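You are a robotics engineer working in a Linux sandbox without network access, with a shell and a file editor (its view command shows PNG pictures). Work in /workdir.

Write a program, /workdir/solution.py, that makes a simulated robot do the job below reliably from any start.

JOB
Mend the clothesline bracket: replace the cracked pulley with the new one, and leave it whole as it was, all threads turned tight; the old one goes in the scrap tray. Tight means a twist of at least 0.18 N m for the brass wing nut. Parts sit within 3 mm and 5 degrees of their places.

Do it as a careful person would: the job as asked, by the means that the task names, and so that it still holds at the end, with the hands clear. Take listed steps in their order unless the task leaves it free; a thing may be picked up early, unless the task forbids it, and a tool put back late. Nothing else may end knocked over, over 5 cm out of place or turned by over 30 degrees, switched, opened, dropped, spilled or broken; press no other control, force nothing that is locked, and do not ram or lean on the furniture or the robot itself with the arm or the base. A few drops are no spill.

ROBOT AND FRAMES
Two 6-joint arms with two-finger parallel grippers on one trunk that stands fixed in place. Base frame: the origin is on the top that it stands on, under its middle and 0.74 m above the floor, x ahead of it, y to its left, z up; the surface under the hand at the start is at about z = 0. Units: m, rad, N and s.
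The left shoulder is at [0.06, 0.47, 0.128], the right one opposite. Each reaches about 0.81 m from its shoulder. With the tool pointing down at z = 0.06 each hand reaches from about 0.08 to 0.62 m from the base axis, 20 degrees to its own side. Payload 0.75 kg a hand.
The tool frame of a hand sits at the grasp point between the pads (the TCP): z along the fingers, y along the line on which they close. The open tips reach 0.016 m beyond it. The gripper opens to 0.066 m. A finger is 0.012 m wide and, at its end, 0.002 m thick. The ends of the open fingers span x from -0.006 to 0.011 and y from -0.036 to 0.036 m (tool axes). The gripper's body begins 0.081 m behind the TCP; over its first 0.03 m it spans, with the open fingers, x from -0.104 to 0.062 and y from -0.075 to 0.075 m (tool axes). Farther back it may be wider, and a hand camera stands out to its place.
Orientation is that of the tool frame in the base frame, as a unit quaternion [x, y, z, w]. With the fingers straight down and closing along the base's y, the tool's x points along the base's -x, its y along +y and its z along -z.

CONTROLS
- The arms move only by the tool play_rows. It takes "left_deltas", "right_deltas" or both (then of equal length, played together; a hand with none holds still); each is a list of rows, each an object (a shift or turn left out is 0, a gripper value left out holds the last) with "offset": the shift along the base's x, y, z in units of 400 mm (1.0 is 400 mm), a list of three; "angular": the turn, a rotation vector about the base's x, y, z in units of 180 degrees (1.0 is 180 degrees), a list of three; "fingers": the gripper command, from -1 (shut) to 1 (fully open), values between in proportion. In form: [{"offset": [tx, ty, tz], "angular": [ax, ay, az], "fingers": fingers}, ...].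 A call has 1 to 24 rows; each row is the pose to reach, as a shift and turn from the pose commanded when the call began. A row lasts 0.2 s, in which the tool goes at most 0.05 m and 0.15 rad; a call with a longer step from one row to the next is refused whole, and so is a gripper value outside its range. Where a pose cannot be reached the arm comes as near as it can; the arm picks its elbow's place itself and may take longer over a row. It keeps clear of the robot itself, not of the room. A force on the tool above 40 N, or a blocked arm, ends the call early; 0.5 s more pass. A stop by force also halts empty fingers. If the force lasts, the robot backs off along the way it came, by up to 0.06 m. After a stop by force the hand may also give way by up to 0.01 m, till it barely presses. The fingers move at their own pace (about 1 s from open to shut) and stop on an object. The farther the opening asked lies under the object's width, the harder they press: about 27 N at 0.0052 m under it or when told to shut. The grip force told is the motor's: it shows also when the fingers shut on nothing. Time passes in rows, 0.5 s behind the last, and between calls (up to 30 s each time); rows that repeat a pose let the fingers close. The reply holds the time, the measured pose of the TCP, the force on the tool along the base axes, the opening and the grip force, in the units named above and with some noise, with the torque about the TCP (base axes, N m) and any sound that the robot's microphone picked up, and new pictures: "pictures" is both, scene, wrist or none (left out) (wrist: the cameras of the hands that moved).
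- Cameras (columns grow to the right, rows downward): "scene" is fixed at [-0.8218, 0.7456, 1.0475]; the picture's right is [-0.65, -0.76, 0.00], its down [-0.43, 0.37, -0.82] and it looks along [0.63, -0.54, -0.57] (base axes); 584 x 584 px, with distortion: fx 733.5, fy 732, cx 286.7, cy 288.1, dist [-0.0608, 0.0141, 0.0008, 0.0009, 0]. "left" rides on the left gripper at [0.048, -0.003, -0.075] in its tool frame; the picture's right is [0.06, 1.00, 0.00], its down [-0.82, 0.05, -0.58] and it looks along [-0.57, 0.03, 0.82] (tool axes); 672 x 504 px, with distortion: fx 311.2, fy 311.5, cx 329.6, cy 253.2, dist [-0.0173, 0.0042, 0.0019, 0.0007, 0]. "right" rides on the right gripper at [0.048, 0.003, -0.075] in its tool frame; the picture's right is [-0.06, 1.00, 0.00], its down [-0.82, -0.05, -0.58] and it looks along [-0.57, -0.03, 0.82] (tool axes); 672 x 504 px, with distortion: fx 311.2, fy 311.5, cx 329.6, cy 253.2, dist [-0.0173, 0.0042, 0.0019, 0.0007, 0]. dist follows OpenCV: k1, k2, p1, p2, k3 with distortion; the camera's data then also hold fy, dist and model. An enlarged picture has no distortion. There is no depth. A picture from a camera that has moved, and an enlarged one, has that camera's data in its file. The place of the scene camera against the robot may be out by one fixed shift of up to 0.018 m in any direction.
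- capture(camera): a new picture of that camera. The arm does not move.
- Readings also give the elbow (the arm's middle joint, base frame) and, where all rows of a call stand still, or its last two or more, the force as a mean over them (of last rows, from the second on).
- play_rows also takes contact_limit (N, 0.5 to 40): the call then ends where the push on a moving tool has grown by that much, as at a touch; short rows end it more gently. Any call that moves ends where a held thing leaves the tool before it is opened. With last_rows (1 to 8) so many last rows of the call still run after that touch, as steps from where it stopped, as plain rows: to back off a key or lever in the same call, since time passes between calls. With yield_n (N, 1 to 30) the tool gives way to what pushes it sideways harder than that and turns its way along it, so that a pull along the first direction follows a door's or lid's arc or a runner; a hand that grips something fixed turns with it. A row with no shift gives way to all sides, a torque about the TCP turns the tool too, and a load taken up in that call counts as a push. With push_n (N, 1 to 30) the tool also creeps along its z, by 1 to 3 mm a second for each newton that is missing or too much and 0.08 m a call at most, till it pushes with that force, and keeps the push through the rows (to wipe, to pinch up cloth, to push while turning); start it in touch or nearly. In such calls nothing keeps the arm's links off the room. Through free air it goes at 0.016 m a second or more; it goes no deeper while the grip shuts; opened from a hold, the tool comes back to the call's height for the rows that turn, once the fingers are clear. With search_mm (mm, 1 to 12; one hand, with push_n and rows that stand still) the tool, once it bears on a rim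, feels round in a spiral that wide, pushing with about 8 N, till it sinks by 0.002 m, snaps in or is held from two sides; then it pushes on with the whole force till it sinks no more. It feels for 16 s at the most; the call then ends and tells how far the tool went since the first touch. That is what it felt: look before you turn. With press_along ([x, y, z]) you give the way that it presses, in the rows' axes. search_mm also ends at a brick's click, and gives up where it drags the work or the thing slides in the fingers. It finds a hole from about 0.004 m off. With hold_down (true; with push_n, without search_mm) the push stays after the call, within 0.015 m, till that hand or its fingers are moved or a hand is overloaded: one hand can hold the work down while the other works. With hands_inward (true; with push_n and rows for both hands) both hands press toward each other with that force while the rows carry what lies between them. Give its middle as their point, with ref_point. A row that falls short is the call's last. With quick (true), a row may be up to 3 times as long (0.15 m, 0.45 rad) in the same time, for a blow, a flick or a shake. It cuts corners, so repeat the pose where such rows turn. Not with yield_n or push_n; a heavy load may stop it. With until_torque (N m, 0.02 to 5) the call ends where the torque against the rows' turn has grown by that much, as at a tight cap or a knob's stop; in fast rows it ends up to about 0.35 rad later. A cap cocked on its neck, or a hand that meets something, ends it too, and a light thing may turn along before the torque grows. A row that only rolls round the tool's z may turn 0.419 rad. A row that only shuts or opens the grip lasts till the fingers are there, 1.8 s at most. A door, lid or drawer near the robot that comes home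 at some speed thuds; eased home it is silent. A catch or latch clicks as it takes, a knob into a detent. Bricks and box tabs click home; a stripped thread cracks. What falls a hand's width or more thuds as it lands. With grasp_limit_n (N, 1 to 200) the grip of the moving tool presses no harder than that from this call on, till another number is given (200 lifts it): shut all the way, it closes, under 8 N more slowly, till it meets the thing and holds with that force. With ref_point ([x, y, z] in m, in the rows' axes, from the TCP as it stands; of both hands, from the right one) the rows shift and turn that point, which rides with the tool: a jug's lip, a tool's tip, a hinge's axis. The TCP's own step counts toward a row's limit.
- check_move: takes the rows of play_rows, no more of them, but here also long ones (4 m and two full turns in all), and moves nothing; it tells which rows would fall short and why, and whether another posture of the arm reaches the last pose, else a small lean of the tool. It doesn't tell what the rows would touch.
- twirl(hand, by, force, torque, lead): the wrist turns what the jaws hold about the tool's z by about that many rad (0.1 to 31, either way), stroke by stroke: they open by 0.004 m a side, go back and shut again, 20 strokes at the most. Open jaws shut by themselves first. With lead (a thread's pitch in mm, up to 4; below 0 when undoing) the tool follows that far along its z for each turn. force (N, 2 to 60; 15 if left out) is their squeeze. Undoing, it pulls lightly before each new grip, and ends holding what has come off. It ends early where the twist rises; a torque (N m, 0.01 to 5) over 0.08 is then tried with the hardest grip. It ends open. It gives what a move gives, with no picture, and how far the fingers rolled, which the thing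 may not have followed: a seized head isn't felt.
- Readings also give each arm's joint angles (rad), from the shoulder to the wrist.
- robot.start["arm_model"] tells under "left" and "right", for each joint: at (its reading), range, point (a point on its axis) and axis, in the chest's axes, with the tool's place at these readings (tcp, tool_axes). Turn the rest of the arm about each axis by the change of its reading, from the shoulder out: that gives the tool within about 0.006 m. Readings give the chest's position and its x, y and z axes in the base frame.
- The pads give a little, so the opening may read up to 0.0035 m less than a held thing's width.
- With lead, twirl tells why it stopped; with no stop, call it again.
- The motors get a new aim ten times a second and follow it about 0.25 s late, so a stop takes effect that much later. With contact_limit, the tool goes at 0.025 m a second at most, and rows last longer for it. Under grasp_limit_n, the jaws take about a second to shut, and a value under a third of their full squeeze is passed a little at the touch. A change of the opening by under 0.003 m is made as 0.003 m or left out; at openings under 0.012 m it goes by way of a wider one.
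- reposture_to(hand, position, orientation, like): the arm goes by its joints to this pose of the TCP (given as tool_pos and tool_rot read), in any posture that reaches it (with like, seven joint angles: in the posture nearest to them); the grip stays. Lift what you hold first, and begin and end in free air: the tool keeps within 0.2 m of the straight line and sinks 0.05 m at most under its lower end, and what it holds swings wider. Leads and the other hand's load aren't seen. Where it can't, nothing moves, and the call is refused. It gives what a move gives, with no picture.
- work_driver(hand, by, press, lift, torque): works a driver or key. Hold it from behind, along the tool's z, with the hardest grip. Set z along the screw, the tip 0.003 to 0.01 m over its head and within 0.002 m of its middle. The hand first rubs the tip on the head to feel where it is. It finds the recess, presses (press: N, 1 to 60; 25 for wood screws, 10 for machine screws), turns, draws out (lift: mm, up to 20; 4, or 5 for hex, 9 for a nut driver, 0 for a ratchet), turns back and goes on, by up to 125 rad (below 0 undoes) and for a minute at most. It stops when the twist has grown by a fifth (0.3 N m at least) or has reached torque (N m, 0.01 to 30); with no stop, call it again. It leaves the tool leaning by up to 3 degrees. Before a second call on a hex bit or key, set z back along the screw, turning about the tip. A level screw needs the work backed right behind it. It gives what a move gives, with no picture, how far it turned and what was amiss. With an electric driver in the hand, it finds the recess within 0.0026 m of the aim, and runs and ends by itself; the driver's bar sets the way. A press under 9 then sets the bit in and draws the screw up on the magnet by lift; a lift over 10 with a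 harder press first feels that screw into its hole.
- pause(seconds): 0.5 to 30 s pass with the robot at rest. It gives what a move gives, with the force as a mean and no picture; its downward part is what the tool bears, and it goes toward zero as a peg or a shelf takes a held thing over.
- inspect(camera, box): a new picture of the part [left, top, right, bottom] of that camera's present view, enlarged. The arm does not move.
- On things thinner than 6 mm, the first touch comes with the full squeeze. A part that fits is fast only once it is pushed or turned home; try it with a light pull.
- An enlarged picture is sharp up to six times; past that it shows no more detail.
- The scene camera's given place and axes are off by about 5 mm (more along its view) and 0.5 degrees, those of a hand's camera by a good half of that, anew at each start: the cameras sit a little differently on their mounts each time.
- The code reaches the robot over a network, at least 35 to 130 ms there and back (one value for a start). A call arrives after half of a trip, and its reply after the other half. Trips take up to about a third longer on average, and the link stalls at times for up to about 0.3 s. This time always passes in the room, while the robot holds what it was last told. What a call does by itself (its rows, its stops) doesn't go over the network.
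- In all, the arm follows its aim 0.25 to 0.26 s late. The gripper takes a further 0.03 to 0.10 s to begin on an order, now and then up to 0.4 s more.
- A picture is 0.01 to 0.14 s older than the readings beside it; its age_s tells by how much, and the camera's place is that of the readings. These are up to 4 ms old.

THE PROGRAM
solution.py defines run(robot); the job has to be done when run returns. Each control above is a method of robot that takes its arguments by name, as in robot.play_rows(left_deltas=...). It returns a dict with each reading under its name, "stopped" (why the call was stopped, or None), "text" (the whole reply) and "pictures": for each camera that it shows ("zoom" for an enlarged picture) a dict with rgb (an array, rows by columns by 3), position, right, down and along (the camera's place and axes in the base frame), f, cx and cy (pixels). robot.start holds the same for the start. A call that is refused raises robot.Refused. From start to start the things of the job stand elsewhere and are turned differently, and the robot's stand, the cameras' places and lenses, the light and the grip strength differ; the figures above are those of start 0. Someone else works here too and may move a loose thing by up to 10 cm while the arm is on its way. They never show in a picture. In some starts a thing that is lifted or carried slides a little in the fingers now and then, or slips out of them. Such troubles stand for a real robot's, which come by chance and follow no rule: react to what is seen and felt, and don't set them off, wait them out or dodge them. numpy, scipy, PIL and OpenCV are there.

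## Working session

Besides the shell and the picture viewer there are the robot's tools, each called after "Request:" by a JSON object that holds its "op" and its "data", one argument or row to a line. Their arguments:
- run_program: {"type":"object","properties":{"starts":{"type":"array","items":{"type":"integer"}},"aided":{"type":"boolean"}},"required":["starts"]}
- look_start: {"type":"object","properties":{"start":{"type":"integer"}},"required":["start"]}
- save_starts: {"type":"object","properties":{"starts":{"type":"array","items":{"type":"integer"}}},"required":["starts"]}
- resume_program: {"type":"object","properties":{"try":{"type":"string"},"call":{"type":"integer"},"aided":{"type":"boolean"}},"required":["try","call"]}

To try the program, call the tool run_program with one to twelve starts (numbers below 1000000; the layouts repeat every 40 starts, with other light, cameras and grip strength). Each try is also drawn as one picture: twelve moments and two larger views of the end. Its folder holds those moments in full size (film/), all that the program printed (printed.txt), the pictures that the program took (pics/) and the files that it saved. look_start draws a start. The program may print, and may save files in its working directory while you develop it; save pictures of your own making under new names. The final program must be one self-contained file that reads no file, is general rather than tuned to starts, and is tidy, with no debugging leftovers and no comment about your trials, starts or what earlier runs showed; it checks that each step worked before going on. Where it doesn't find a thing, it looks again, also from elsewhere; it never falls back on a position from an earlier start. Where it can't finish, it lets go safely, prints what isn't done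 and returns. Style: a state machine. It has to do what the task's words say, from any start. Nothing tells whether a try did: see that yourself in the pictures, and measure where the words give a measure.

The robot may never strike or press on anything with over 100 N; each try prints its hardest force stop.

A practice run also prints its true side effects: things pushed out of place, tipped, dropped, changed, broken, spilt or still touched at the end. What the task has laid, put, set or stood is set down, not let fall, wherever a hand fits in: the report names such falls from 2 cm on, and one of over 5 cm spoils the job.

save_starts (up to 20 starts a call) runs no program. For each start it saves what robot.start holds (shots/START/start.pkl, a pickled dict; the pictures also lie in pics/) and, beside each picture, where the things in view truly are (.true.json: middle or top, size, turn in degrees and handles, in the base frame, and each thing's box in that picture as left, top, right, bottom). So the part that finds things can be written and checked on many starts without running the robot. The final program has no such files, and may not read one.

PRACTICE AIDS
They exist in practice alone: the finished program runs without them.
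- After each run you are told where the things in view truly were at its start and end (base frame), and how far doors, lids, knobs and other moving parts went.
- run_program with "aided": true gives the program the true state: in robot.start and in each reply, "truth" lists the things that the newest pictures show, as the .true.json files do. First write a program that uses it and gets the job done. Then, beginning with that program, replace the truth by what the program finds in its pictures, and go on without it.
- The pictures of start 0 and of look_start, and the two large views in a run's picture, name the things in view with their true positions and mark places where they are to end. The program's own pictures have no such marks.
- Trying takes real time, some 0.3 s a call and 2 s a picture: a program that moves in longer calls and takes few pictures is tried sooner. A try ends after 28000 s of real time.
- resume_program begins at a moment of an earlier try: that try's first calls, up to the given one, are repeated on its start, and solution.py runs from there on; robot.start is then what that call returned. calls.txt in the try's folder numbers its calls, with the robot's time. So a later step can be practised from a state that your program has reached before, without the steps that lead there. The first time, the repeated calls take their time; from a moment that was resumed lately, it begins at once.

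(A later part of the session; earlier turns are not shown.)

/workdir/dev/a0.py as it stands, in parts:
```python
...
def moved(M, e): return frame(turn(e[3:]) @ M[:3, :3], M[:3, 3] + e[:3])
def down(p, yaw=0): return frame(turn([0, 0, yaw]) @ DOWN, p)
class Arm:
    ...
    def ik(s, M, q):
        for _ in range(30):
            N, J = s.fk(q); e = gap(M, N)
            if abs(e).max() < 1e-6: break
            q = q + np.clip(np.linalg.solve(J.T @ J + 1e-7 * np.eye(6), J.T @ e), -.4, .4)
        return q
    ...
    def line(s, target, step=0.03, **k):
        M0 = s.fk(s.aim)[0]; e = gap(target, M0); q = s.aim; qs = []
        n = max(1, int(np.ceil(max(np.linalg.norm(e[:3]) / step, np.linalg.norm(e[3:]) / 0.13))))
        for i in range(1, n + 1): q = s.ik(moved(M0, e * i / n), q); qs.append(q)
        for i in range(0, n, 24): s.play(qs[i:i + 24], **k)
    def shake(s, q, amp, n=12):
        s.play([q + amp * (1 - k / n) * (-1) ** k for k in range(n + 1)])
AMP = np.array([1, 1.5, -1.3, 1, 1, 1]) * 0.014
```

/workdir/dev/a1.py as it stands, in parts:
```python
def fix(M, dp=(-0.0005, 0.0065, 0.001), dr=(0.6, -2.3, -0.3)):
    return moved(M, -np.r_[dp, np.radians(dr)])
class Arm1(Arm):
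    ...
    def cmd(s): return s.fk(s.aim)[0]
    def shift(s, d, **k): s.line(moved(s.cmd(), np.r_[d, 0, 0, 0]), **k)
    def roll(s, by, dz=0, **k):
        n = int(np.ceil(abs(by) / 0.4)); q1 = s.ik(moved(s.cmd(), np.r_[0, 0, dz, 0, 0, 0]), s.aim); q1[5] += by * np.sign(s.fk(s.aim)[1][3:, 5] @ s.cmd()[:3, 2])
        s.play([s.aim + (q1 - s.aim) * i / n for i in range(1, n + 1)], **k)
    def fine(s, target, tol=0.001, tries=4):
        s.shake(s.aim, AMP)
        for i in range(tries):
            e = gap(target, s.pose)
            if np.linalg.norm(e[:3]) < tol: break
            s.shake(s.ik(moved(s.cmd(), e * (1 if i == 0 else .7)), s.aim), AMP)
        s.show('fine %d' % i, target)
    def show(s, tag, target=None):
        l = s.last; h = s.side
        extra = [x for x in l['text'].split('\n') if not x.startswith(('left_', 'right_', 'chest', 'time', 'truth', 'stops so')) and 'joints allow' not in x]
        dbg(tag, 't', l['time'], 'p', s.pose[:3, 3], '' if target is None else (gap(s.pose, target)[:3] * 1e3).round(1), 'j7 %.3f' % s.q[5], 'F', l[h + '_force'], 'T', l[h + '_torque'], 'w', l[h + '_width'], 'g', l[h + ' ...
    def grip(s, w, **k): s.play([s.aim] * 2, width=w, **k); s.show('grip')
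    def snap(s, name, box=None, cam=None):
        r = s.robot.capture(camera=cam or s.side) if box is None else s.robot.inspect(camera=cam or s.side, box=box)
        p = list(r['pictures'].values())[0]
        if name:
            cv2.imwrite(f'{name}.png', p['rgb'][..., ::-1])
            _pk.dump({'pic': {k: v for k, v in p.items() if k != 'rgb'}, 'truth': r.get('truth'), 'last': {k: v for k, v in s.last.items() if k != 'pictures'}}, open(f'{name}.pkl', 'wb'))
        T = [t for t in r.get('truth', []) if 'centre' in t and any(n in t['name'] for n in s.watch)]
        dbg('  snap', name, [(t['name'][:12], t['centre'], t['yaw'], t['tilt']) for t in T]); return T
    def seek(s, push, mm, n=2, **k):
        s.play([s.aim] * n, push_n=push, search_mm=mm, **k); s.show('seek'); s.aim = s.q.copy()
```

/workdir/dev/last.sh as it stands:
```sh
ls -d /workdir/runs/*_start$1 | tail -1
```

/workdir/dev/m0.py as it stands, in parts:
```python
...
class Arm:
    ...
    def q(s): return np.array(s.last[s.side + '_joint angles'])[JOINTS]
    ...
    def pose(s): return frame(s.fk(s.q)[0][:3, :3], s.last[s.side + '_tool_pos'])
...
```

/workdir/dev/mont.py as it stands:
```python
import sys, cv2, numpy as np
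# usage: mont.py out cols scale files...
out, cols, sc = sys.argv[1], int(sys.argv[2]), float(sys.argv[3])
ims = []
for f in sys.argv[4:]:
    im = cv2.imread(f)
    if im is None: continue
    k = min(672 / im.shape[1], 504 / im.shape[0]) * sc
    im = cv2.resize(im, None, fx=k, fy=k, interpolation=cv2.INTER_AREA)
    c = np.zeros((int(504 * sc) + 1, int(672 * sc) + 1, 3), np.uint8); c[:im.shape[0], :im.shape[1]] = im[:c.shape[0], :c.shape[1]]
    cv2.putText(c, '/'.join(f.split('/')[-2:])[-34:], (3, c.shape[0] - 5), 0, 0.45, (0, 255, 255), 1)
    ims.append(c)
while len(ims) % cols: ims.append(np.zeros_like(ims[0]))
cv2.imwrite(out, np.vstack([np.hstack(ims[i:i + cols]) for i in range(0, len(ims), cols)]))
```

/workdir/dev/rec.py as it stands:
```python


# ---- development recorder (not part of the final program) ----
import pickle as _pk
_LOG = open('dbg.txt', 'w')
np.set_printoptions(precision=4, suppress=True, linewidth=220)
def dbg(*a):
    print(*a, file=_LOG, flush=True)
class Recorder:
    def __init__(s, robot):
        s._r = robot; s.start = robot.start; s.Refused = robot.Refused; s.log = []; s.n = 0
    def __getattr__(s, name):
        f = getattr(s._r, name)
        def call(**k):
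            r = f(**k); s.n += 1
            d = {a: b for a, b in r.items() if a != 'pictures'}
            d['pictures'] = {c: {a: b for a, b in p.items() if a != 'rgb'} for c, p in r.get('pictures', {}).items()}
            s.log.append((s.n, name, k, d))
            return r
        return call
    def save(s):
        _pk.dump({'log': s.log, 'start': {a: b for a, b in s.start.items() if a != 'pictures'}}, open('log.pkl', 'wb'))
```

View /workdir/pics/v.png

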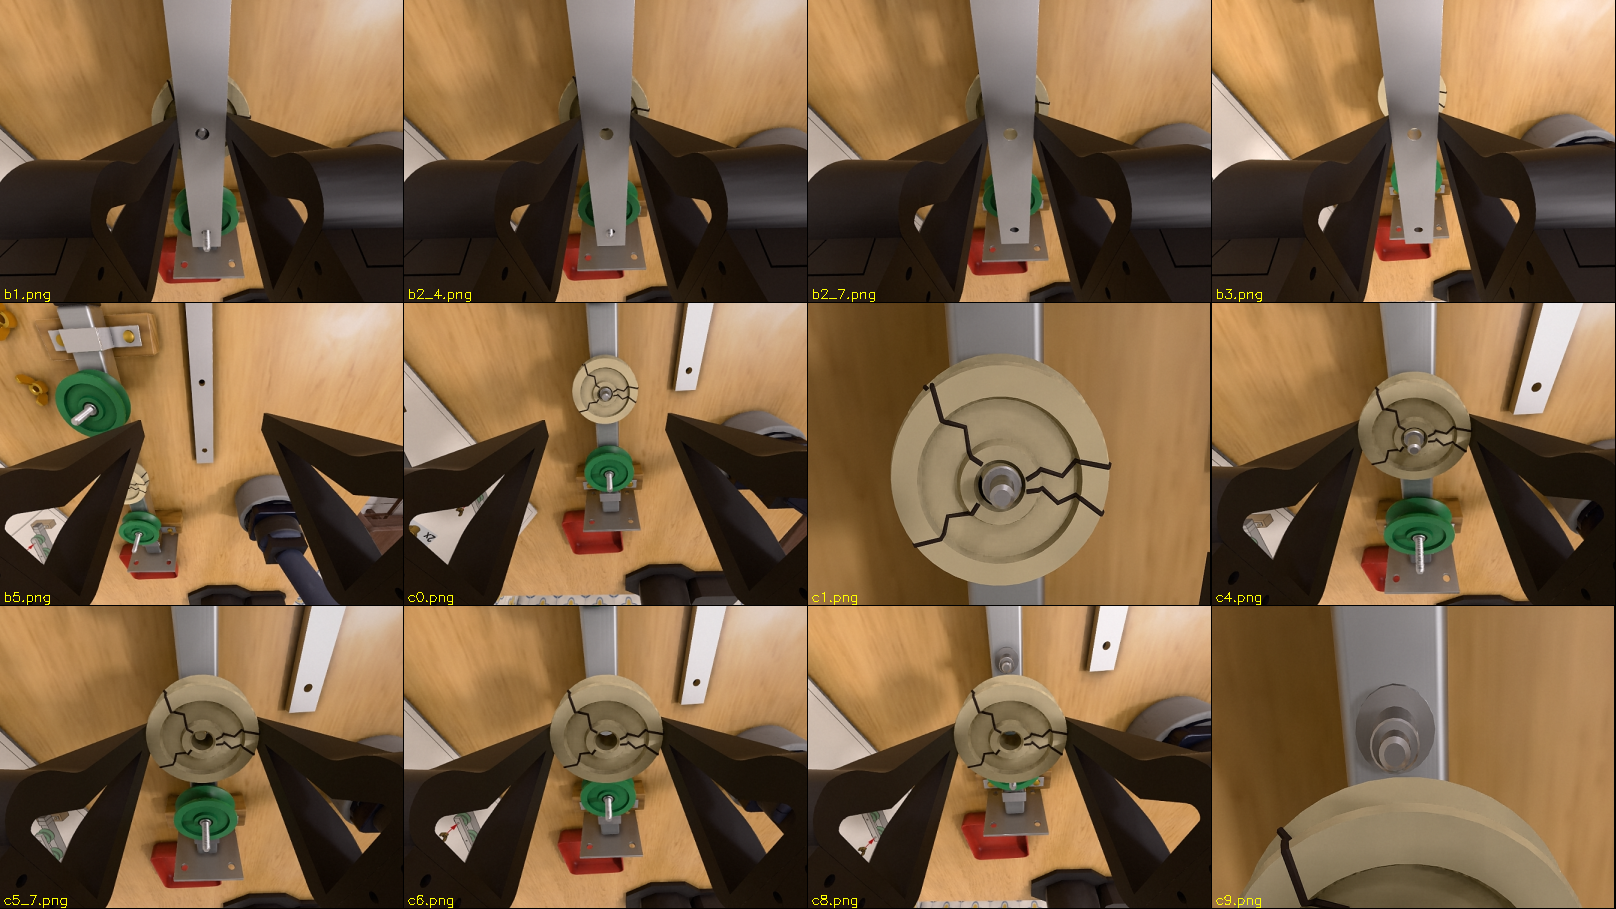

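```bash
cd /workdir/dev; cat > e10.py <<'E'
def servo(a, want, n=3):
    a.shake(a.aim, AMP)
    for i in range(n):
        c = np.array(a.snap(None)[0]['centre']); e = np.array(want) - c
        if abs(e[:2]).max() < 5e-4: break
        a.shake(a.ik(moved(a.cmd(), np.r_[e, 0, 0, 0]), a.aim), AMP)
def run(robot):
    robot = Recorder(robot); a = Arm1(robot, 'right'); Y = np.pi / 2; a.watch = ('crack',)
    for off in ([.002, 0], [0, .003], [-.004, 0], [0.003, -0.003], [0, 0]):
        dbg('--- off', off)
        servo(a, [0.195 + off[0], -0.105 + off[1], 0.103]); a.snap(None); top = a.aim.copy()
        a.seek(8, 6); a.snap(None)
        if a.pose[2, 3] > 0.084: a.seek(8, 6); a.snap(None)
        if off == [0, 0]: break
        a.shift([0, 0, .025], step=0.005); a.shift([0, 0, .015], step=0.005); a.show('out')
    a.grip(0.066); a.shift([0, 0, .08]); a.watch = ('bar',)
    a.line(fix(down([0.102, -0.196, 0.16], Y))); a.line(fix(down([0.102, -0.196, 0.04], Y))); a.grip(0.04); a.fine(fix(down([0.102, -0.196, 0.03], Y))); a.shift([0, 0, -0.014]); a.show('at'); a.grip(0); a.snap('b6')
    a.shift([0, 0, .14]); a.line(fix(down([0.195, -0.105, 0.16], Y)));  a.shift([0, 0, -.03]); a.snap('b7')
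    for off in ([0, 0], [.002, 0], [0, .003], [-.003, -0.002], [0, 0]):
        dbg('--- off', off)
        servo(a, [0.195 + off[0], -0.105 + off[1], 0.113]); a.snap('b8'); top = a.aim.copy()
        a.seek(8, 6); a.snap(None)
        if a.pose[2, 3] > 0.099: a.seek(8, 6); a.snap(None)
        a.shift([0, 0, .02], step=0.005); a.shift([0, 0, .015], step=0.005); a.show('out')
    robot.save()
E
cat a0.py rec.py a1.py e10.py > ../solution.py; tail -1 ../runs/011_start0/calls.txt
```

```text
360 563.6 s play_rows
```

Request:
{"op": "resume_program", "data": {
  "try": "011_start0",
  "call": 360,
  "aided": true
}}

```text
start 0: the program ran to its end; ended at 831 s after 126 calls; force stops 0; side effects: tendedero keeper is still touched; picture: runs/012_start0/film.png
truly, at the start (base frame, m): pulley middle [0.195, -0.015, 0.068], turned -90.0 degrees; pulley middle [0.234, -0.332, 0.009], turned -114.0 degrees; pulley middle [0.195, -0.195, 0.068], turned -90.0 degrees; keeper bar middle [0.195, -0.105, 0.083], turned -90.0 degrees; brass wing nut middle [0.195, -0.015, 0.099], turned -90.0 degrees; brass wing nut middle [0.195, -0.195, 0.099], turned -90.0 degrees; cracked pulley middle [0.195, -0.105, 0.068], turned -90.0 degrees; scrap tray top [0.23, 0.195, 0.004], turned -86.0 degrees; leaflet middle [0.492, -0.034, 0.133], turned -73.0 degrees; scrap tray middle [0.23, 0.195, 0.014], turned -86.0 degrees
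truly, at the end (base frame, m): pulley middle [0.195, -0.015, 0.068], turned -90.0 degrees; pulley middle [0.234, -0.332, 0.009], turned -114.0 degrees; pulley middle [0.195, -0.195, 0.068], turned -90.0 degrees; keeper bar middle [0.194, -0.107, 0.109], turned -90.0 degrees; cracked pulley middle [0.196, -0.105, 0.068], turned -88.0 degrees; scrap tray top [0.23, 0.195, 0.004], turned -86.0 degrees; leaflet middle [0.492, -0.034, 0.133], turned -73.0 degrees; scrap tray middle [0.23, 0.195, 0.014], turned -86.0 degrees
```

```bash
cd /workdir; cd $(dev/last.sh 0); pwd; cut -c1-420 dbg.txt
```

```text
/workdir/runs/012_start0
--- off [0.002, 0]
  snap None [('cracked pull', [0.195, -0.106, 0.125], -89.0, 1)]
  snap None [('cracked pull', [0.197, -0.106, 0.104], -89.0, 1)]
  snap None [('cracked pull', [0.197, -0.104, 0.102], -89.0, 1)]
  snap None [('cracked pull', [0.197, -0.106, 0.102], -89.0, 1)]
seek t 586.3 p [ 0.196  -0.1105  0.08  ]  j7 -0.408 F [-0.5, 0.8, 1.4] T [0.03, -0.08, -0.02] w 0.0548 g 26.7 ['the right tool went since the first touch: [-0.0023, -0.002, -0.019]', 'stopped in row 2 (right hand): it sank and bears again, or is held from two sides; the commanded pose is now the measured one']
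  snap None [('cracked pull', [0.195, -0.106, 0.068], -89.0, 0)]
out t 589.3 p [ 0.195  -0.1121  0.1107]  j7 -0.407 F [-0.6, 1.0, -4.2] T [0.09, 0.01, 0.03] w 0.0548 g 26.6 
--- off [0, 0.003]
  snap None [('cracked pull', [0.196, -0.105, 0.105], -89.0, 0)]
  snap None [('cracked pull', [0.194, -0.102, 0.105], -89.0, 0)]
  snap None [('cracked pull', [0.196, -0.101, 0.103], -89.0, 0)]
  snap None [('cracked pull', [0.194, -0.102, 0.102], -89.0, 0)]
seek t 610.4 p [ 0.1957 -0.1095  0.0799]  j7 -0.399 F [0.1, 0.1, 1.5] T [0.09, -0.06, -0.07] w 0.0548 g 27.1 ['the right tool went since the first touch: [-0.0005, -0.0051, -0.028]', 'stopped in row 2 (right hand): it sank and bears again, or is held from two sides; the commanded pose is now the measured one']
  snap None [('cracked pull', [0.195, -0.105, 0.068], -89.0, 2)]
out t 613.4 p [ 0.1945 -0.1119  0.1113]  j7 -0.399 F [-0.5, -0.8, -4.4] T [0.12, 0.0, 0.0] w 0.0548 g 26.8 
--- off [-0.004, 0]
  snap None [('cracked pull', [0.195, -0.104, 0.105], -89.0, 2)]
  snap None [('cracked pull', [0.191, -0.105, 0.105], -89.0, 2)]
  snap None [('cracked pull', [0.191, -0.105, 0.105], -89.0, 2)]
seek t 630.3 p [ 0.1956 -0.1103  0.08  ]  j7 -0.398 F [0.0, 0.3, 1.9] T [0.05, -0.1, -0.03] w 0.0548 g 26.8 ['the right tool went since the first touch: [0.0011, -0.0024, -0.0185]', 'stopped in row 2 (right hand): it sank and bears again, or is held from two sides; the commanded pose is now the measured one']
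  snap None [('cracked pull', [0.195, -0.105, 0.068], -89.0, 2)]
out t 633.3 p [ 0.1946 -0.1122  0.1104]  j7 -0.397 F [0.6, -0.8, -4.0] T [0.07, -0.03, 0.06] w 0.0548 g 26.9 
--- off [0.003, -0.003]
  snap None [('cracked pull', [0.195, -0.106, 0.105], -89.0, 3)]
  snap None [('cracked pull', [0.199, -0.107, 0.104], -89.0, 2)]
  snap None [('cracked pull', [0.197, -0.106, 0.104], -89.0, 2)]
  snap None [('cracked pull', [0.198, -0.11, 0.102], -89.0, 2)]
seek t 658.1 p [ 0.1963 -0.1093  0.0798]  j7 -0.398 F [0.1, -1.1, 1.8] T [0.09, -0.07, -0.03] w 0.0548 g 26.7 ['the right tool went since the first touch: [-0.0021, 0.0007, -0.019]', 'stopped in row 2 (right hand): it sank and bears again, or is held from two sides; the commanded pose is now the measured one']
  snap None [('cracked pull', [0.195, -0.104, 0.068], -89.0, 2)]
out t 661.1 p [ 0.1944 -0.1123  0.1106]  j7 -0.399 F [0.0, -0.8, -4.4] T [0.09, 0.02, -0.02] w 0.0548 g 27.3 
--- off [0, 0]
  snap None [('cracked pull', [0.196, -0.104, 0.106], -89.0, 2)]
  snap None [('cracked pull', [0.194, -0.104, 0.104], -89.0, 2)]
  snap None [('cracked pull', [0.195, -0.105, 0.102], -89.0, 2)]
  snap None [('cracked pull', [0.195, -0.105, 0.102], -89.0, 2)]
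seek t 681.1 p [ 0.1965 -0.1099  0.0797]  j7 -0.416 F [-1.5, -1.0, 1.7] T [0.1, 0.01, -0.03] w 0.0548 g 26.5 ['the right tool went since the first touch: [-0.0008, -0.0023, -0.0188]', 'stopped in row 2 (right hand): it sank and bears again, or is held from two sides; the commanded pose is now the measured one']
  snap None [('cracked pull', [0.195, -0.105, 0.068], -88.0, 2)]
grip t 682.5 p [ 0.1978 -0.1098  0.0798]  j7 -0.416 F [1.0, 1.5, 1.6] T [-0.08, -0.02, 0.04] w 0.066 g 0.1 
grip t 688.2 p [ 0.1052 -0.2028  0.0458]  j7 -0.215 F [-0.3, 0.2, 1.4] T [0.03, 0.02, -0.12] w 0.0398 g 0.1 
fine 1 t 694.7 p [ 0.1016 -0.2021  0.0291] [-0.9  0.4  0.1] j7 -0.224 F [0.5, -0.6, -1.6] T [-0.01, 0.06, 0.0] w 0.0398 g 0.0 
at t 695.5 p [ 0.1028 -0.1982  0.0196]  j7 -0.221 F [-1.5, 0.4, 1.5] T [-0.09, -0.02, -0.07] w 0.0398 g 0.0 
grip t 697.0 p [ 0.1029 -0.1985  0.0192]  j7 -0.224 F [-0.8, 1.7, 4.5] T [-0.06, -0.03, 0.03] w 0.0238 g 27.2 
  snap b6 [('keeper bar', [0.1, -0.196, 0.005], -89.0, 0)]
  snap b7 [('keeper bar', [0.195, -0.108, 0.118], -90.0, 1)]
--- off [0, 0]
  snap None [('keeper bar', [0.195, -0.109, 0.112], -90.0, 1)]
  snap None [('keeper bar', [0.194, -0.106, 0.113], -90.0, 1)]
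  snap None [('keeper bar', [0.195, -0.105, 0.112], -90.0, 2)]
  snap b8 [('keeper bar', [0.195, -0.105, 0.112], -90.0, 2)]
seek t 720.8 p [ 0.1955 -0.1076  0.0972]  j7 -0.393 F [0.0, -0.1, 0.2] T [-0.02, -0.07, -0.01] w 0.0238 g 26.9 ['the right tool went since the first touch: [-0.0022, -0.0039, -0.0241]', 'stopped in row 2 (right hand): it sank and bears again, or is held from two sides; the commanded pose is now the measured one']
  snap None [('keeper bar', [0.195, -0.106, 0.083], -90.0, 1)]
out t 723.8 p [ 0.1947 -0.1073  0.1227]  j7 -0.392 F [1.6, 3.6, -7.7] T [0.08, -0.06, 0.03] w 0.0238 g 26.5 
--- off [0.002, 0]
  snap None [('keeper bar', [0.196, -0.106, 0.114], -90.0, 2)]
  snap None [('keeper bar', [0.195, -0.105, 0.114], -90.0, 2)]
  snap None [('keeper bar', [0.197, -0.105, 0.113], -90.0, 2)]
  snap b8 [('keeper bar', [0.197, -0.105, 0.113], -90.0, 2)]
seek t 749.0 p [ 0.1951 -0.107   0.0968]  j7 -0.388 F [0.3, 0.4, 1.7] T [-0.1, -0.03, 0.0] w 0.0238 g 26.8 ['the right tool went since the first touch: [-0.0038, -0.0032, -0.0243]', 'stopped in row 2 (right hand): it sank and bears again, or is held from two sides; the commanded pose is now the measured one']
  snap None [('keeper bar', [0.194, -0.105, 0.083], -90.0, 1)]
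out t 752.0 p [ 0.1945 -0.1078  0.1208]  j7 -0.385 F [1.3, 3.8, -7.1] T [0.08, -0.08, 0.02] w 0.0238 g 27.4 
--- off [0, 0.003]
  snap None [('keeper bar', [0.194, -0.105, 0.114], -90.0, 1)]
  snap None [('keeper bar', [0.196, -0.101, 0.114], -90.0, 2)]
  snap None [('keeper bar', [0.196, -0.103, 0.112], -90.0, 1)]
  snap b8 [('keeper bar', [0.194, -0.102, 0.114], -90.0, 2)]
seek t 780.9 p [ 0.1952 -0.1078  0.0964]  j7 -0.370 F [0.0, 0.1, 0.3] T [0.0, -0.05, -0.01] w 0.0238 g 26.5 ['the right tool went since the first touch: [-0.0001, -0.006, -0.0242]', 'stopped in row 2 (right hand): it sank and bears again, or is held from two sides; the commanded pose is now the measured one']
  snap None [('keeper bar', [0.195, -0.105, 0.083], -90.0, 2)]
out t 784.1 p [ 0.1942 -0.1078  0.1211]  j7 -0.373 F [0.6, 3.8, -6.4] T [0.03, -0.07, 0.01] w 0.0238 g 26.8 
--- off [-0.003, -0.002]
  snap None [('keeper bar', [0.195, -0.106, 0.115], -90.0, 3)]
  snap None [('keeper bar', [0.192, -0.106, 0.113], -90.0, 3)]
  snap None [('keeper bar', [0.191, -0.108, 0.113], -90.0, 3)]
  snap b8 [('keeper bar', [0.193, -0.106, 0.113], -90.0, 3)]
seek t 804.4 p [ 0.1954 -0.1077  0.0963]  j7 -0.369 F [1.6, 4.2, 2.8] T [-0.24, 0.08, -0.03] w 0.0238 g 26.5 ['the right tool went since the first touch: [0.0008, -0.0019, -0.0238]', 'stopped in row 2 (right hand): it sank and bears again, or is held from two sides; the commanded pose is now the measured one']
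  snap None [('keeper bar', [0.195, -0.105, 0.083], -90.0, 3)]
out t 807.3 p [ 0.1943 -0.1093  0.1216]  j7 -0.370 F [0.1, 0.1, -4.5] T [0.11, -0.02, 0.0] w 0.0238 g 27.0 
--- off [0, 0]
  snap None [('keeper bar', [0.195, -0.107, 0.113], -90.0, 3)]
  snap None [('keeper bar', [0.194, -0.104, 0.115], -90.0, 3)]
  snap None [('keeper bar', [0.196, -0.104, 0.114], -90.0, 3)]
  snap b8 [('keeper bar', [0.194, -0.107, 0.112], -90.0, 3)]
seek t 827.5 p [ 0.1952 -0.1084  0.0962]  j7 -0.366 F [0.7, 1.6, 0.6] T [-0.13, 0.01, -0.01] w 0.0238 g 27.3 ['the right tool went since the first touch: [-0.0014, -0.0031, -0.024]', 'stopped in row 2 (right hand): it sank and bears again, or is held from two sides; the commanded pose is now the measured one']
  snap None [('keeper bar', [0.195, -0.105, 0.083], -90.0, 3)]
out t 830.5 p [ 0.1939 -0.1096  0.1218]  j7 -0.368 F [0.1, 0.5, -4.4] T [0.08, 0.05, 0.01] w 0.0238 g 26.9 
```

```bash
cd /workdir/dev; cat > e11.py <<'E'
def near(a, p):
    T = a.snap(None); return min(T, key=lambda t: np.hypot(*(np.array(t['centre'][:2]) - p[:2])))
def servo(a, want, n=3):
    a.shake(a.aim, AMP)
    for i in range(n):
        c = np.array(near(a, want)['centre']); e = np.array(want) - c
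        if abs(e[:2]).max() < 5e-4: break
        a.shake(a.ik(moved(a.cmd(), np.r_[e, 0, 0, 0]), a.aim), AMP)
def run(robot):
    robot = Recorder(robot); a = Arm1(robot, 'right'); Y = np.pi / 2; a.watch = ('bar',)
    servo(a, [0.195, -0.106, 0.113]); a.seek(8, 6); a.snap(None); a.grip(0.046); a.shift([0, 0, .07]); a.watch = ('nut',)
    y = np.radians(68); K = ((0.001, 0.0062, 0.0012), (-0.2, -2.4, -0.1))
    a.line(fix(down([0.29, -0.263, 0.16], y), *K)); a.shift([0, 0, -.11]); a.fine(fix(down([0.29, -0.263, 0.034], y), *K)); a.snap('n0'); a.fine(fix(down([0.29, -0.263, 0.021], y), *K)); a.grip(0); a.snap('n1')
    a.shift([0, 0, .13]); a.line(fix(down([0.195, -0.195, 0.14], Y), *K)); a.snap('n2', [230, 110, 450, 310])
    for off in ([0, 0], [.002, 0], [0, .002], [-.003, 0], [0, -.004], [0.002, 0.003], [0, 0]):
        dbg('--- off', off)
        servo(a, [0.195 + off[0], -0.195 + off[1], 0.120]); a.snap(None)
        a.seek(5, 5); a.snap(None)
        a.shift([0, 0, .02], step=0.005); a.show('out')
    servo(a, [0.195, -0.195, 0.120]); a.seek(5, 5); a.snap('n3')
    for i in range(11):
        a.roll(np.pi, -0.0005, **({'push_n': 3} if i == 0 else {})); a.show('on %d' % i)
        if i == 0: a.aim = a.q.copy()
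        a.snap(None); a.grip(0.046); a.roll(-np.pi); a.shake(a.aim, AMP); a.grip(0)
    robot.save()
E
cat a0.py rec.py a1.py e11.py > ../solution.py; tail -1 ../runs/012_start0/calls.txt
```

```text
486 830.5 s play_rows
```

Request:
{"op": "resume_program", "data": {
  "try": "012_start0",
  "call": 486,
  "aided": true
}}

```text
start 0: the program ran to its end; ended at 1232 s after 175 calls; force stops 0; side effects: none; picture: runs/013_start0/film.png
truly, at the start (base frame, m): pulley middle [0.195, -0.015, 0.068], turned -90.0 degrees; pulley middle [0.234, -0.332, 0.009], turned -114.0 degrees; pulley middle [0.195, -0.195, 0.068], turned -90.0 degrees; keeper bar middle [0.195, -0.105, 0.083], turned -90.0 degrees; brass wing nut middle [0.195, -0.015, 0.099], turned -90.0 degrees; brass wing nut middle [0.195, -0.195, 0.099], turned -90.0 degrees; cracked pulley middle [0.195, -0.105, 0.068], turned -90.0 degrees; scrap tray top [0.23, 0.195, 0.004], turned -86.0 degrees; leaflet middle [0.492, -0.034, 0.133], turned -73.0 degrees; scrap tray middle [0.23, 0.195, 0.014], turned -86.0 degrees
truly, at the end (base frame, m): pulley middle [0.195, -0.015, 0.068], turned -90.0 degrees; pulley middle [0.234, -0.332, 0.009], turned -114.0 degrees; pulley middle [0.195, -0.195, 0.068], turned -75.0 degrees; keeper bar middle [0.195, -0.104, 0.083], turned -90.0 degrees; brass wing nut middle [0.291, -0.197, 0.011], turned -69.0 degrees; brass wing nut middle [0.134, -0.338, 0.006], turned 126.0 degrees; cracked pulley middle [0.196, -0.105, 0.068], turned -88.0 degrees; scrap tray top [0.23, 0.195, 0.004], turned -86.0 degrees; leaflet middle [0.492, -0.034, 0.133], turned -73.0 degrees; scrap tray middle [0.23, 0.195, 0.014], turned -86.0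 degrees
```

```bash
cd /workdir; cd $(dev/last.sh 0); pwd; sed -e "s/brass wing n/n/g; s/; the commanded pose is now the measured one//; s/the right tool went since the first touch//" dbg.txt | grep -v '^grip' | cut -c1-300 
```

```text
/workdir/runs/013_start0
  snap None [('keeper bar', [0.195, -0.106, 0.114], -90.0, 3)]
seek t 843.7 p [ 0.1959 -0.1088  0.0959]  j7 -0.377 F [0.0, -0.2, 0.5] T [-0.03, -0.03, -0.02] w 0.0238 g 26.7 [': [-0.0009, -0.0033, -0.024]', 'stopped in row 2 (right hand): it sank and bears again, or is held from two sides']
  snap None [('keeper bar', [0.195, -0.106, 0.083], -90.0, 4)]
fine 3 t 866.3 p [ 0.2889 -0.2694  0.0336] [-0.1 -0.2  0.8] j7 -0.510 F [0.8, 0.5, -0.7] T [0.04, -0.07, -0.07] w 0.0458 g 0.1 
  snap n0 [('n', [0.291, -0.197, 0.011], -69.0, 0), ('n', [0.29, -0.263, 0.011], 68.0, 0)]
fine 3 t 882.6 p [ 0.2902 -0.2697  0.0189] [ 1.2 -0.5 -0.9] j7 -0.511 F [1.8, 0.9, -1.1] T [0.03, -0.08, -0.03] w 0.0458 g 0.1 
  snap n1 [('n', [0.291, -0.197, 0.011], -69.0, 0), ('n', [0.297, -0.244, 0.011], 73.0, 0)]
  snap n2 [('n', [0.291, -0.197, 0.011], -69.0, 0), ('n', [0.195, -0.173, 0.135], 93.0, 2)]
--- off [0, 0]
  snap None [('n', [0.291, -0.197, 0.011], -69.0, 0), ('n', [0.193, -0.173, 0.131], 93.0, 1)]
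  snap None [('n', [0.291, -0.197, 0.011], -69.0, 0), ('n', [0.197, -0.194, 0.122], 92.0, 1)]
  snap None [('n', [0.291, -0.197, 0.011], -69.0, 0), ('n', [0.194, -0.195, 0.119], 92.0, 1)]
  snap None [('n', [0.291, -0.197, 0.011], -69.0, 0), ('n', [0.195, -0.195, 0.12], 92.0, 1)]
seek t 914.2 p [ 0.1948 -0.2223  0.115 ]  j7 -0.538 F [-0.4, -0.5, 1.4] T [0.15, 0.04, 0.09] w 0.0002 g 26.9 [': [-0.0013, -0.001, -0.0051]', 'stopped in row 2 (right hand): it sank and bears again, or is held from two sides']
  snap None [('n', [0.291, -0.197, 0.011], -69.0, 0), ('n', [0.197, -0.194, 0.114], 85.0, 15)]
out t 915.7 p [ 0.1933 -0.2257  0.1282]  j7 -0.539 F [0.7, -0.8, -4.3] T [0.1, -0.01, 0.05] w 0.0002 g 26.7 
--- off [0.002, 0]
  snap None [('n', [0.291, -0.197, 0.011], -69.0, 0), ('n', [0.197, -0.194, 0.132], 85.0, 15)]
  snap None [('n', [0.291, -0.197, 0.011], -69.0, 0), ('n', [0.197, -0.194, 0.122], 85.0, 15)]
  snap None [('n', [0.291, -0.197, 0.011], -69.0, 0), ('n', [0.196, -0.195, 0.118], 85.0, 15)]
  snap None [('n', [0.291, -0.197, 0.011], -69.0, 0), ('n', [0.197, -0.196, 0.12], 85.0, 15)]
seek t 938.9 p [ 0.1955 -0.224   0.1047]  j7 -0.536 F [-0.4, 0.6, 1.6] T [0.0, 0.07, 0.06] w 0.0 g 24.6 [': [-0.001, -0.0019, -0.0098]', 'stopped in row 2 (right hand): it sank and bears again, or is held from two sides']
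  snap None [('n', [0.291, -0.197, 0.011], -69.0, 0), ('n', [0.198, -0.195, 0.113], 83.0, 39)]
out t 940.7 p [ 0.1943 -0.2267  0.1182]  j7 -0.531 F [1.4, -0.7, -4.1] T [0.07, 0.02, 0.07] w 0.0 g 24.4 
--- off [0, 0.002]
  snap None [('n', [0.291, -0.197, 0.011], -69.0, 0), ('n', [0.197, -0.195, 0.132], 86.0, 39)]
  snap None [('n', [0.291, -0.197, 0.011], -69.0, 0), ('n', [0.195, -0.191, 0.121], 87.0, 39)]
  snap None [('n', [0.291, -0.197, 0.011], -69.0, 0), ('n', [0.194, -0.195, 0.12], 87.0, 39)]
  snap None [('n', [0.291, -0.197, 0.011], -69.0, 0), ('n', [0.195, -0.193, 0.119], 87.0, 39)]
seek t 968.2 p [ 0.1973 -0.2314  0.0914]  j7 -0.553 F [1.0, 0.0, 3.3] T [0.06, 0.08, 0.08] w 0.0 g 23.7 [': [0.0021, -0.0116, -0.0131]', 'stopped in row 2 (right hand): it sank and bears again, or is held from two sides']
  snap None [('n', [0.291, -0.197, 0.011], -69.0, 0), ('n', [0.198, -0.206, 0.108], 91.0, 63)]
out t 970.0 p [ 0.1959 -0.2343  0.1053]  j7 -0.556 F [-0.7, 0.2, -3.5] T [0.06, -0.07, 0.04] w 0.0 g 23.8 
--- off [-0.003, 0]
  snap None [('n', [0.291, -0.197, 0.011], -69.0, 0), ('n', [0.197, -0.207, 0.127], 90.0, 63)]
  snap None [('n', [0.291, -0.197, 0.011], -69.0, 0), ('n', [0.194, -0.194, 0.121], 91.0, 63)]
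  snap None [('n', [0.291, -0.197, 0.011], -69.0, 0), ('n', [0.192, -0.195, 0.121], 91.0, 63)]
  snap None [('n', [0.291, -0.197, 0.011], -69.0, 0), ('n', [0.192, -0.195, 0.121], 91.0, 63)]
seek t 997.5 p [ 0.1912 -0.231   0.0913]  j7 -0.528 F [1.1, 0.0, 3.7] T [0.04, 0.05, 0.04] w 0.0 g 23.5 [': [-0.001, -0.0115, -0.0131]', 'stopped in row 2 (right hand): it sank and bears again, or is held from two sides']
  snap None [('n', [0.291, -0.197, 0.011], -69.0, 0), ('n', [0.191, -0.206, 0.108], 93.0, 64)]
out t 999.4 p [ 0.1903 -0.2335  0.1055]  j7 -0.529 F [0.5, -0.8, -4.8] T [0.09, -0.03, 0.01] w 0.0 g 23.7 
--- off [0, -0.004]
  snap None [('n', [0.291, -0.197, 0.011], -69.0, 0), ('n', [0.192, -0.207, 0.127], 93.0, 64)]
  snap None [('n', [0.291, -0.197, 0.011], -69.0, 0), ('n', [0.194, -0.198, 0.121], 93.0, 64)]
  snap None [('n', [0.291, -0.197, 0.011], -69.0, 0), ('n', [0.195, -0.197, 0.121], 93.0, 64)]
  snap None [('n', [0.291, -0.197, 0.011], -69.0, 0), ('n', [0.195, -0.199, 0.121], 93.0, 64)]
seek t 1025.2 p [ 0.1941 -0.2318  0.0913]  j7 -0.535 F [0.2, -0.3, 3.8] T [-0.03, 0.02, 0.08] w 0.0 g 24.5 [': [-0.0016, -0.0077, -0.013]', 'stopped in row 2 (right hand): it sank and bears again, or is held from two sides']
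  snap None [('n', [0.291, -0.197, 0.011], -69.0, 0), ('n', [0.194, -0.207, 0.108], 94.0, 64)]
out t 1026.9 p [ 0.1928 -0.2342  0.1052]  j7 -0.537 F [0.7, -1.6, -4.4] T [0.11, 0.01, 0.08] w 0.0 g 23.2 
--- off [0.002, 0.003]
  snap None [('n', [0.291, -0.197, 0.011], -69.0, 0), ('n', [0.193, -0.207, 0.127], 94.0, 64)]
  snap None [('n', [0.291, -0.197, 0.011], -69.0, 0), ('n', [0.198, -0.191, 0.122], 94.0, 64)]
  snap None [('n', [0.291, -0.197, 0.011], -69.0, 0), ('n', [0.198, -0.191, 0.122], 95.0, 65)]
  snap None [('n', [0.291, -0.197, 0.011], -69.0, 0), ('n', [0.198, -0.192, 0.122], 95.0, 65)]
seek t 1057.2 p [ 0.1962 -0.2154  0.1035]  j7 -0.501 F [0.3, -1.2, 5.2] T [-0.21, 0.01, -0.01] w 0.0 g 24.0 [': [-0.002, 0.001, -0.0011]']
  snap None [('n', [0.291, -0.197, 0.011], -69.0, 0), ('n', [0.196, -0.19, 0.12], 94.0, 64)]
out t 1059.0 p [ 0.1944 -0.217   0.1156]  j7 -0.499 F [1.0, -1.0, -2.8] T [0.07, -0.07, -0.05] w 0.0 g 23.7 
--- off [0, 0]
  snap None [('n', [0.291, -0.197, 0.011], -69.0, 0), ('n', [0.195, -0.19, 0.137], 94.0, 64)]
  snap None [('n', [0.291, -0.197, 0.011], -69.0, 0), ('n', [0.195, -0.194, 0.121], 94.0, 64)]
  snap None [('n', [0.291, -0.197, 0.011], -69.0, 0), ('n', [0.196, -0.196, 0.121], 94.0, 64)]
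  snap None [('n', [0.291, -0.197, 0.011], -69.0, 0), ('n', [0.196, -0.195, 0.121], 94.0, 64)]
seek t 1090.0 p [ 0.197  -0.2325  0.086 ]  j7 -0.563 F [-0.1, 0.0, 4.2] T [0.02, 0.05, 0.06] w 0.0 g 24.0 [': [0.001, -0.0133, -0.0183]', 'stopped in row 2 (right hand): it sank and bears again, or is held from two sides']
  snap None [('n', [0.291, -0.197, 0.011], -69.0, 0), ('n', [0.197, -0.209, 0.104], 92.0, 68)]
out t 1091.8 p [ 0.196  -0.2352  0.0999]  j7 -0.562 F [-0.1, 0.3, -3.9] T [0.09, 0.0, 0.02] w 0.0 g 23.1 
  snap None [('n', [0.291, -0.197, 0.011], -69.0, 0), ('n', [0.197, -0.209, 0.123], 92.0, 68)]
  snap None [('n', [0.291, -0.197, 0.011], -69.0, 0), ('n', [0.196, -0.202, 0.117], 90.0, 67)]
  snap None [('n', [0.291, -0.197, 0.011], -69.0, 0), ('n', [0.197, -0.201, 0.117], 90.0, 66)]
seek t 1121.9 p [ 0.1936 -0.2334  0.0906]  j7 -0.558 F [0.2, -1.2, 3.9] T [0.08, -0.03, 0.08] w 0.0 g 23.5 [': [-0.0024, -0.0083, -0.0092]', 'stopped in row 2 (right hand): it sank and bears again, or is held from two sides']
  snap n3 [('n', [0.291, -0.197, 0.011], -69.0, 0), ('n', [0.193, -0.211, 0.11], 97.0, 72)]
on 0 t 1124.3 p [ 0.1936 -0.2382  0.0819]  j7 2.577 F [-2.1, -7.5, 2.8] T [-0.15, 0.09, 0.06] w 0.0 g 23.9 
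  snap None [('n', [0.291, -0.197, 0.011], -69.0, 0), ('n', [0.193, -0.252, 0.098], -98.0, 63)]
on 1 t 1134.9 p [ 0.1966 -0.2395  0.0799]  j7 3.047 F [2.0, -5.7, 2.5] T [-0.09, 0.09, 0.18] w 0.0 g 21.4 ['right hand out of reach, approached as far as the arm can: row 2 (row 2: joint 6 at its end (1 is at the shoulder); short by 0.001 m and 0.314 rad)']
  snap None [('n', [0.291, -0.197, 0.011], -69.0, 0), ('n', [0.134, -0.338, 0.006], 126.0, 116)]
on 2 t 1144.6 p [ 0.1924 -0.2396  0.08  ]  j7 3.046 F [-4.2, -7.5, 0.6] T [-0.12, 0.03, 0.11] w 0.0 g 20.1 ['right hand out of reach, approached as far as the arm can: row 1 (row 1: joint 6 at its end (1 is at the shoulder); short by 0.001 m and 0.384 rad)']
  snap None [('n', [0.291, -0.197, 0.011], -69.0, 0), ('n', [0.134, -0.338, 0.006], 126.0, 116)]
on 3 t 1154.7 p [ 0.1947 -0.2398  0.0789]  j7 3.050 F [-0.5, -3.2, -0.9] T [-0.09, 0.02, 0.14] w 0.0 g 21.1 ['right hand out of reach, approached as far as the arm can: row 1 (row 1: joint 6 at its end (1 is at the shoulder); short by 0.001 m and 0.384 rad)']
  snap None [('n', [0.291, -0.197, 0.011], -69.0, 0), ('n', [0.134, -0.338, 0.006], 126.0, 116)]
on 4 t 1164.2 p [ 0.1968 -0.2395  0.0797]  j7 3.050 F [-2.1, -5.1, -1.6] T [-0.03, -0.05, 0.18] w 0.0 g 20.0 ['right hand out of reach, approached as far as the arm can: row 1 (row 1: joint 6 at its end (1 is at the shoulder); short by 0.001 m and 0.384 rad)']
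  snap None [('n', [0.291, -0.197, 0.011], -69.0, 0), ('n', [0.134, -0.338, 0.006], 126.0, 116)]
on 5 t 1174.3 p [ 0.197  -0.24    0.0781]  j7 3.047 F [-1.3, -3.9, -1.1] T [-0.07, 0.05, 0.18] w 0.0 g 20.8 ['right hand out of reach, approached as far as the arm can: row 1 (row 1: joint 6 at its end (1 is at the shoulder); short by 0.002 m and 0.384 rad)']
  snap None [('n', [0.291, -0.197, 0.011], -69.0, 0), ('n', [0.134, -0.338, 0.006], 126.0, 116)]
on 6 t 1184.0 p [ 0.1989 -0.2394  0.0794]  j7 3.046 F [-0.3, -3.8, -0.4] T [-0.05, 0.02, 0.22] w 0.0 g 20.1 ['right hand out of reach, approached as far as the arm can: row 1 (row 1: joint 6 at its end (1 is at the shoulder); short by 0.001 m and 0.384 rad)']
  snap None [('n', [0.291, -0.197, 0.011], -69.0, 0), ('n', [0.134, -0.338, 0.006], 126.0, 116)]
on 7 t 1193.7 p [ 0.1996 -0.2394  0.0802]  j7 3.049 F [-1.7, -4.4, 0.0] T [-0.01, -0.07, 0.15] w 0.0 g 21.1 ['right hand out of reach, approached as far as the arm can: row 1 (row 1: joint 6 at its end (1 is at the shoulder); short by 0.001 m and 0.384 rad)']
  snap None [('n', [0.291, -0.197, 0.011], -69.0, 0), ('n', [0.134, -0.338, 0.006], 126.0, 116)]
on 8 t 1203.4 p [ 0.2013 -0.2396  0.0798]  j7 3.043 F [-1.6, -4.2, -0.5] T [-0.06, 0.0, 0.16] w 0.0 g 21.7 ['right hand out of reach, approached as far as the arm can: row 1 (row 1: joint 6 at its end (1 is at the shoulder); short by 0.001 m and 0.384 rad)']
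  snap None [('n', [0.291, -0.197, 0.011], -69.0, 0), ('n', [0.134, -0.338, 0.006], 126.0, 116)]
on 9 t 1213.0 p [ 0.2024 -0.2399  0.0808]  j7 3.046 F [-0.3, -1.9, -1.5] T [-0.02, -0.03, 0.2] w 0.0 g 19.3 ['right hand out of reach, approached as far as the arm can: row 1 (row 1: joint 6 at its end (1 is at the shoulder); short by 0.002 m and 0.384 rad)']
  snap None [('n', [0.291, -0.197, 0.011], -69.0, 0), ('n', [0.134, -0.338, 0.006], 126.0, 116)]
on 10 t 1222.8 p [ 0.2042 -0.2402  0.0812]  j7 3.049 F [0.9, 1.3, 0.0] T [-0.07, 0.03, 0.15] w 0.0 g 21.7 ['right hand out of reach, approached as far as the arm can: row 1 (row 1: joint 6 at its end (1 is at the shoulder); short by 0.002 m and 0.384 rad)']
  snap None [('n', [0.291, -0.197, 0.011], -69.0, 0), ('n', [0.134, -0.338, 0.006], 126.0, 116)]
```

```bash
cd /workdir; cd $(dev/last.sh 0); grep '^grip' dbg.txt | head -3; python - <<'E'
import cv2
for n in ('n0','n1'):
    im=cv2.imread(n+'.png')[110:310,205:471]; cv2.imwrite('/tmp/'+n+'c.png',cv2.resize(im,(672,504),interpolation=cv2.INTER_CUBIC))
E
python ../../dev/mont.py /workdir/pics/v.png 3 0.7 /tmp/n0c.png /tmp/n1c.png n2.png
```

```text
grip t 845.2 p [ 0.1958 -0.1087  0.0959]  j7 -0.377 F [-0.2, -0.3, 0.0] T [0.05, -0.08, 0.01] w 0.0458 g 0.0 
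grip t 884.0 p [ 0.2899 -0.2702  0.019 ]  j7 -0.509 F [2.2, 1.1, -0.8] T [-0.06, 0.02, -0.03] w 0.0006 g 27.2 
grip t 1126.4 p [ 0.1941 -0.2383  0.0817]  j7 2.589 F [0.6, 0.7, -0.3] T [0.02, 0.0, 0.05] w 0.0458 g 0.1 
```

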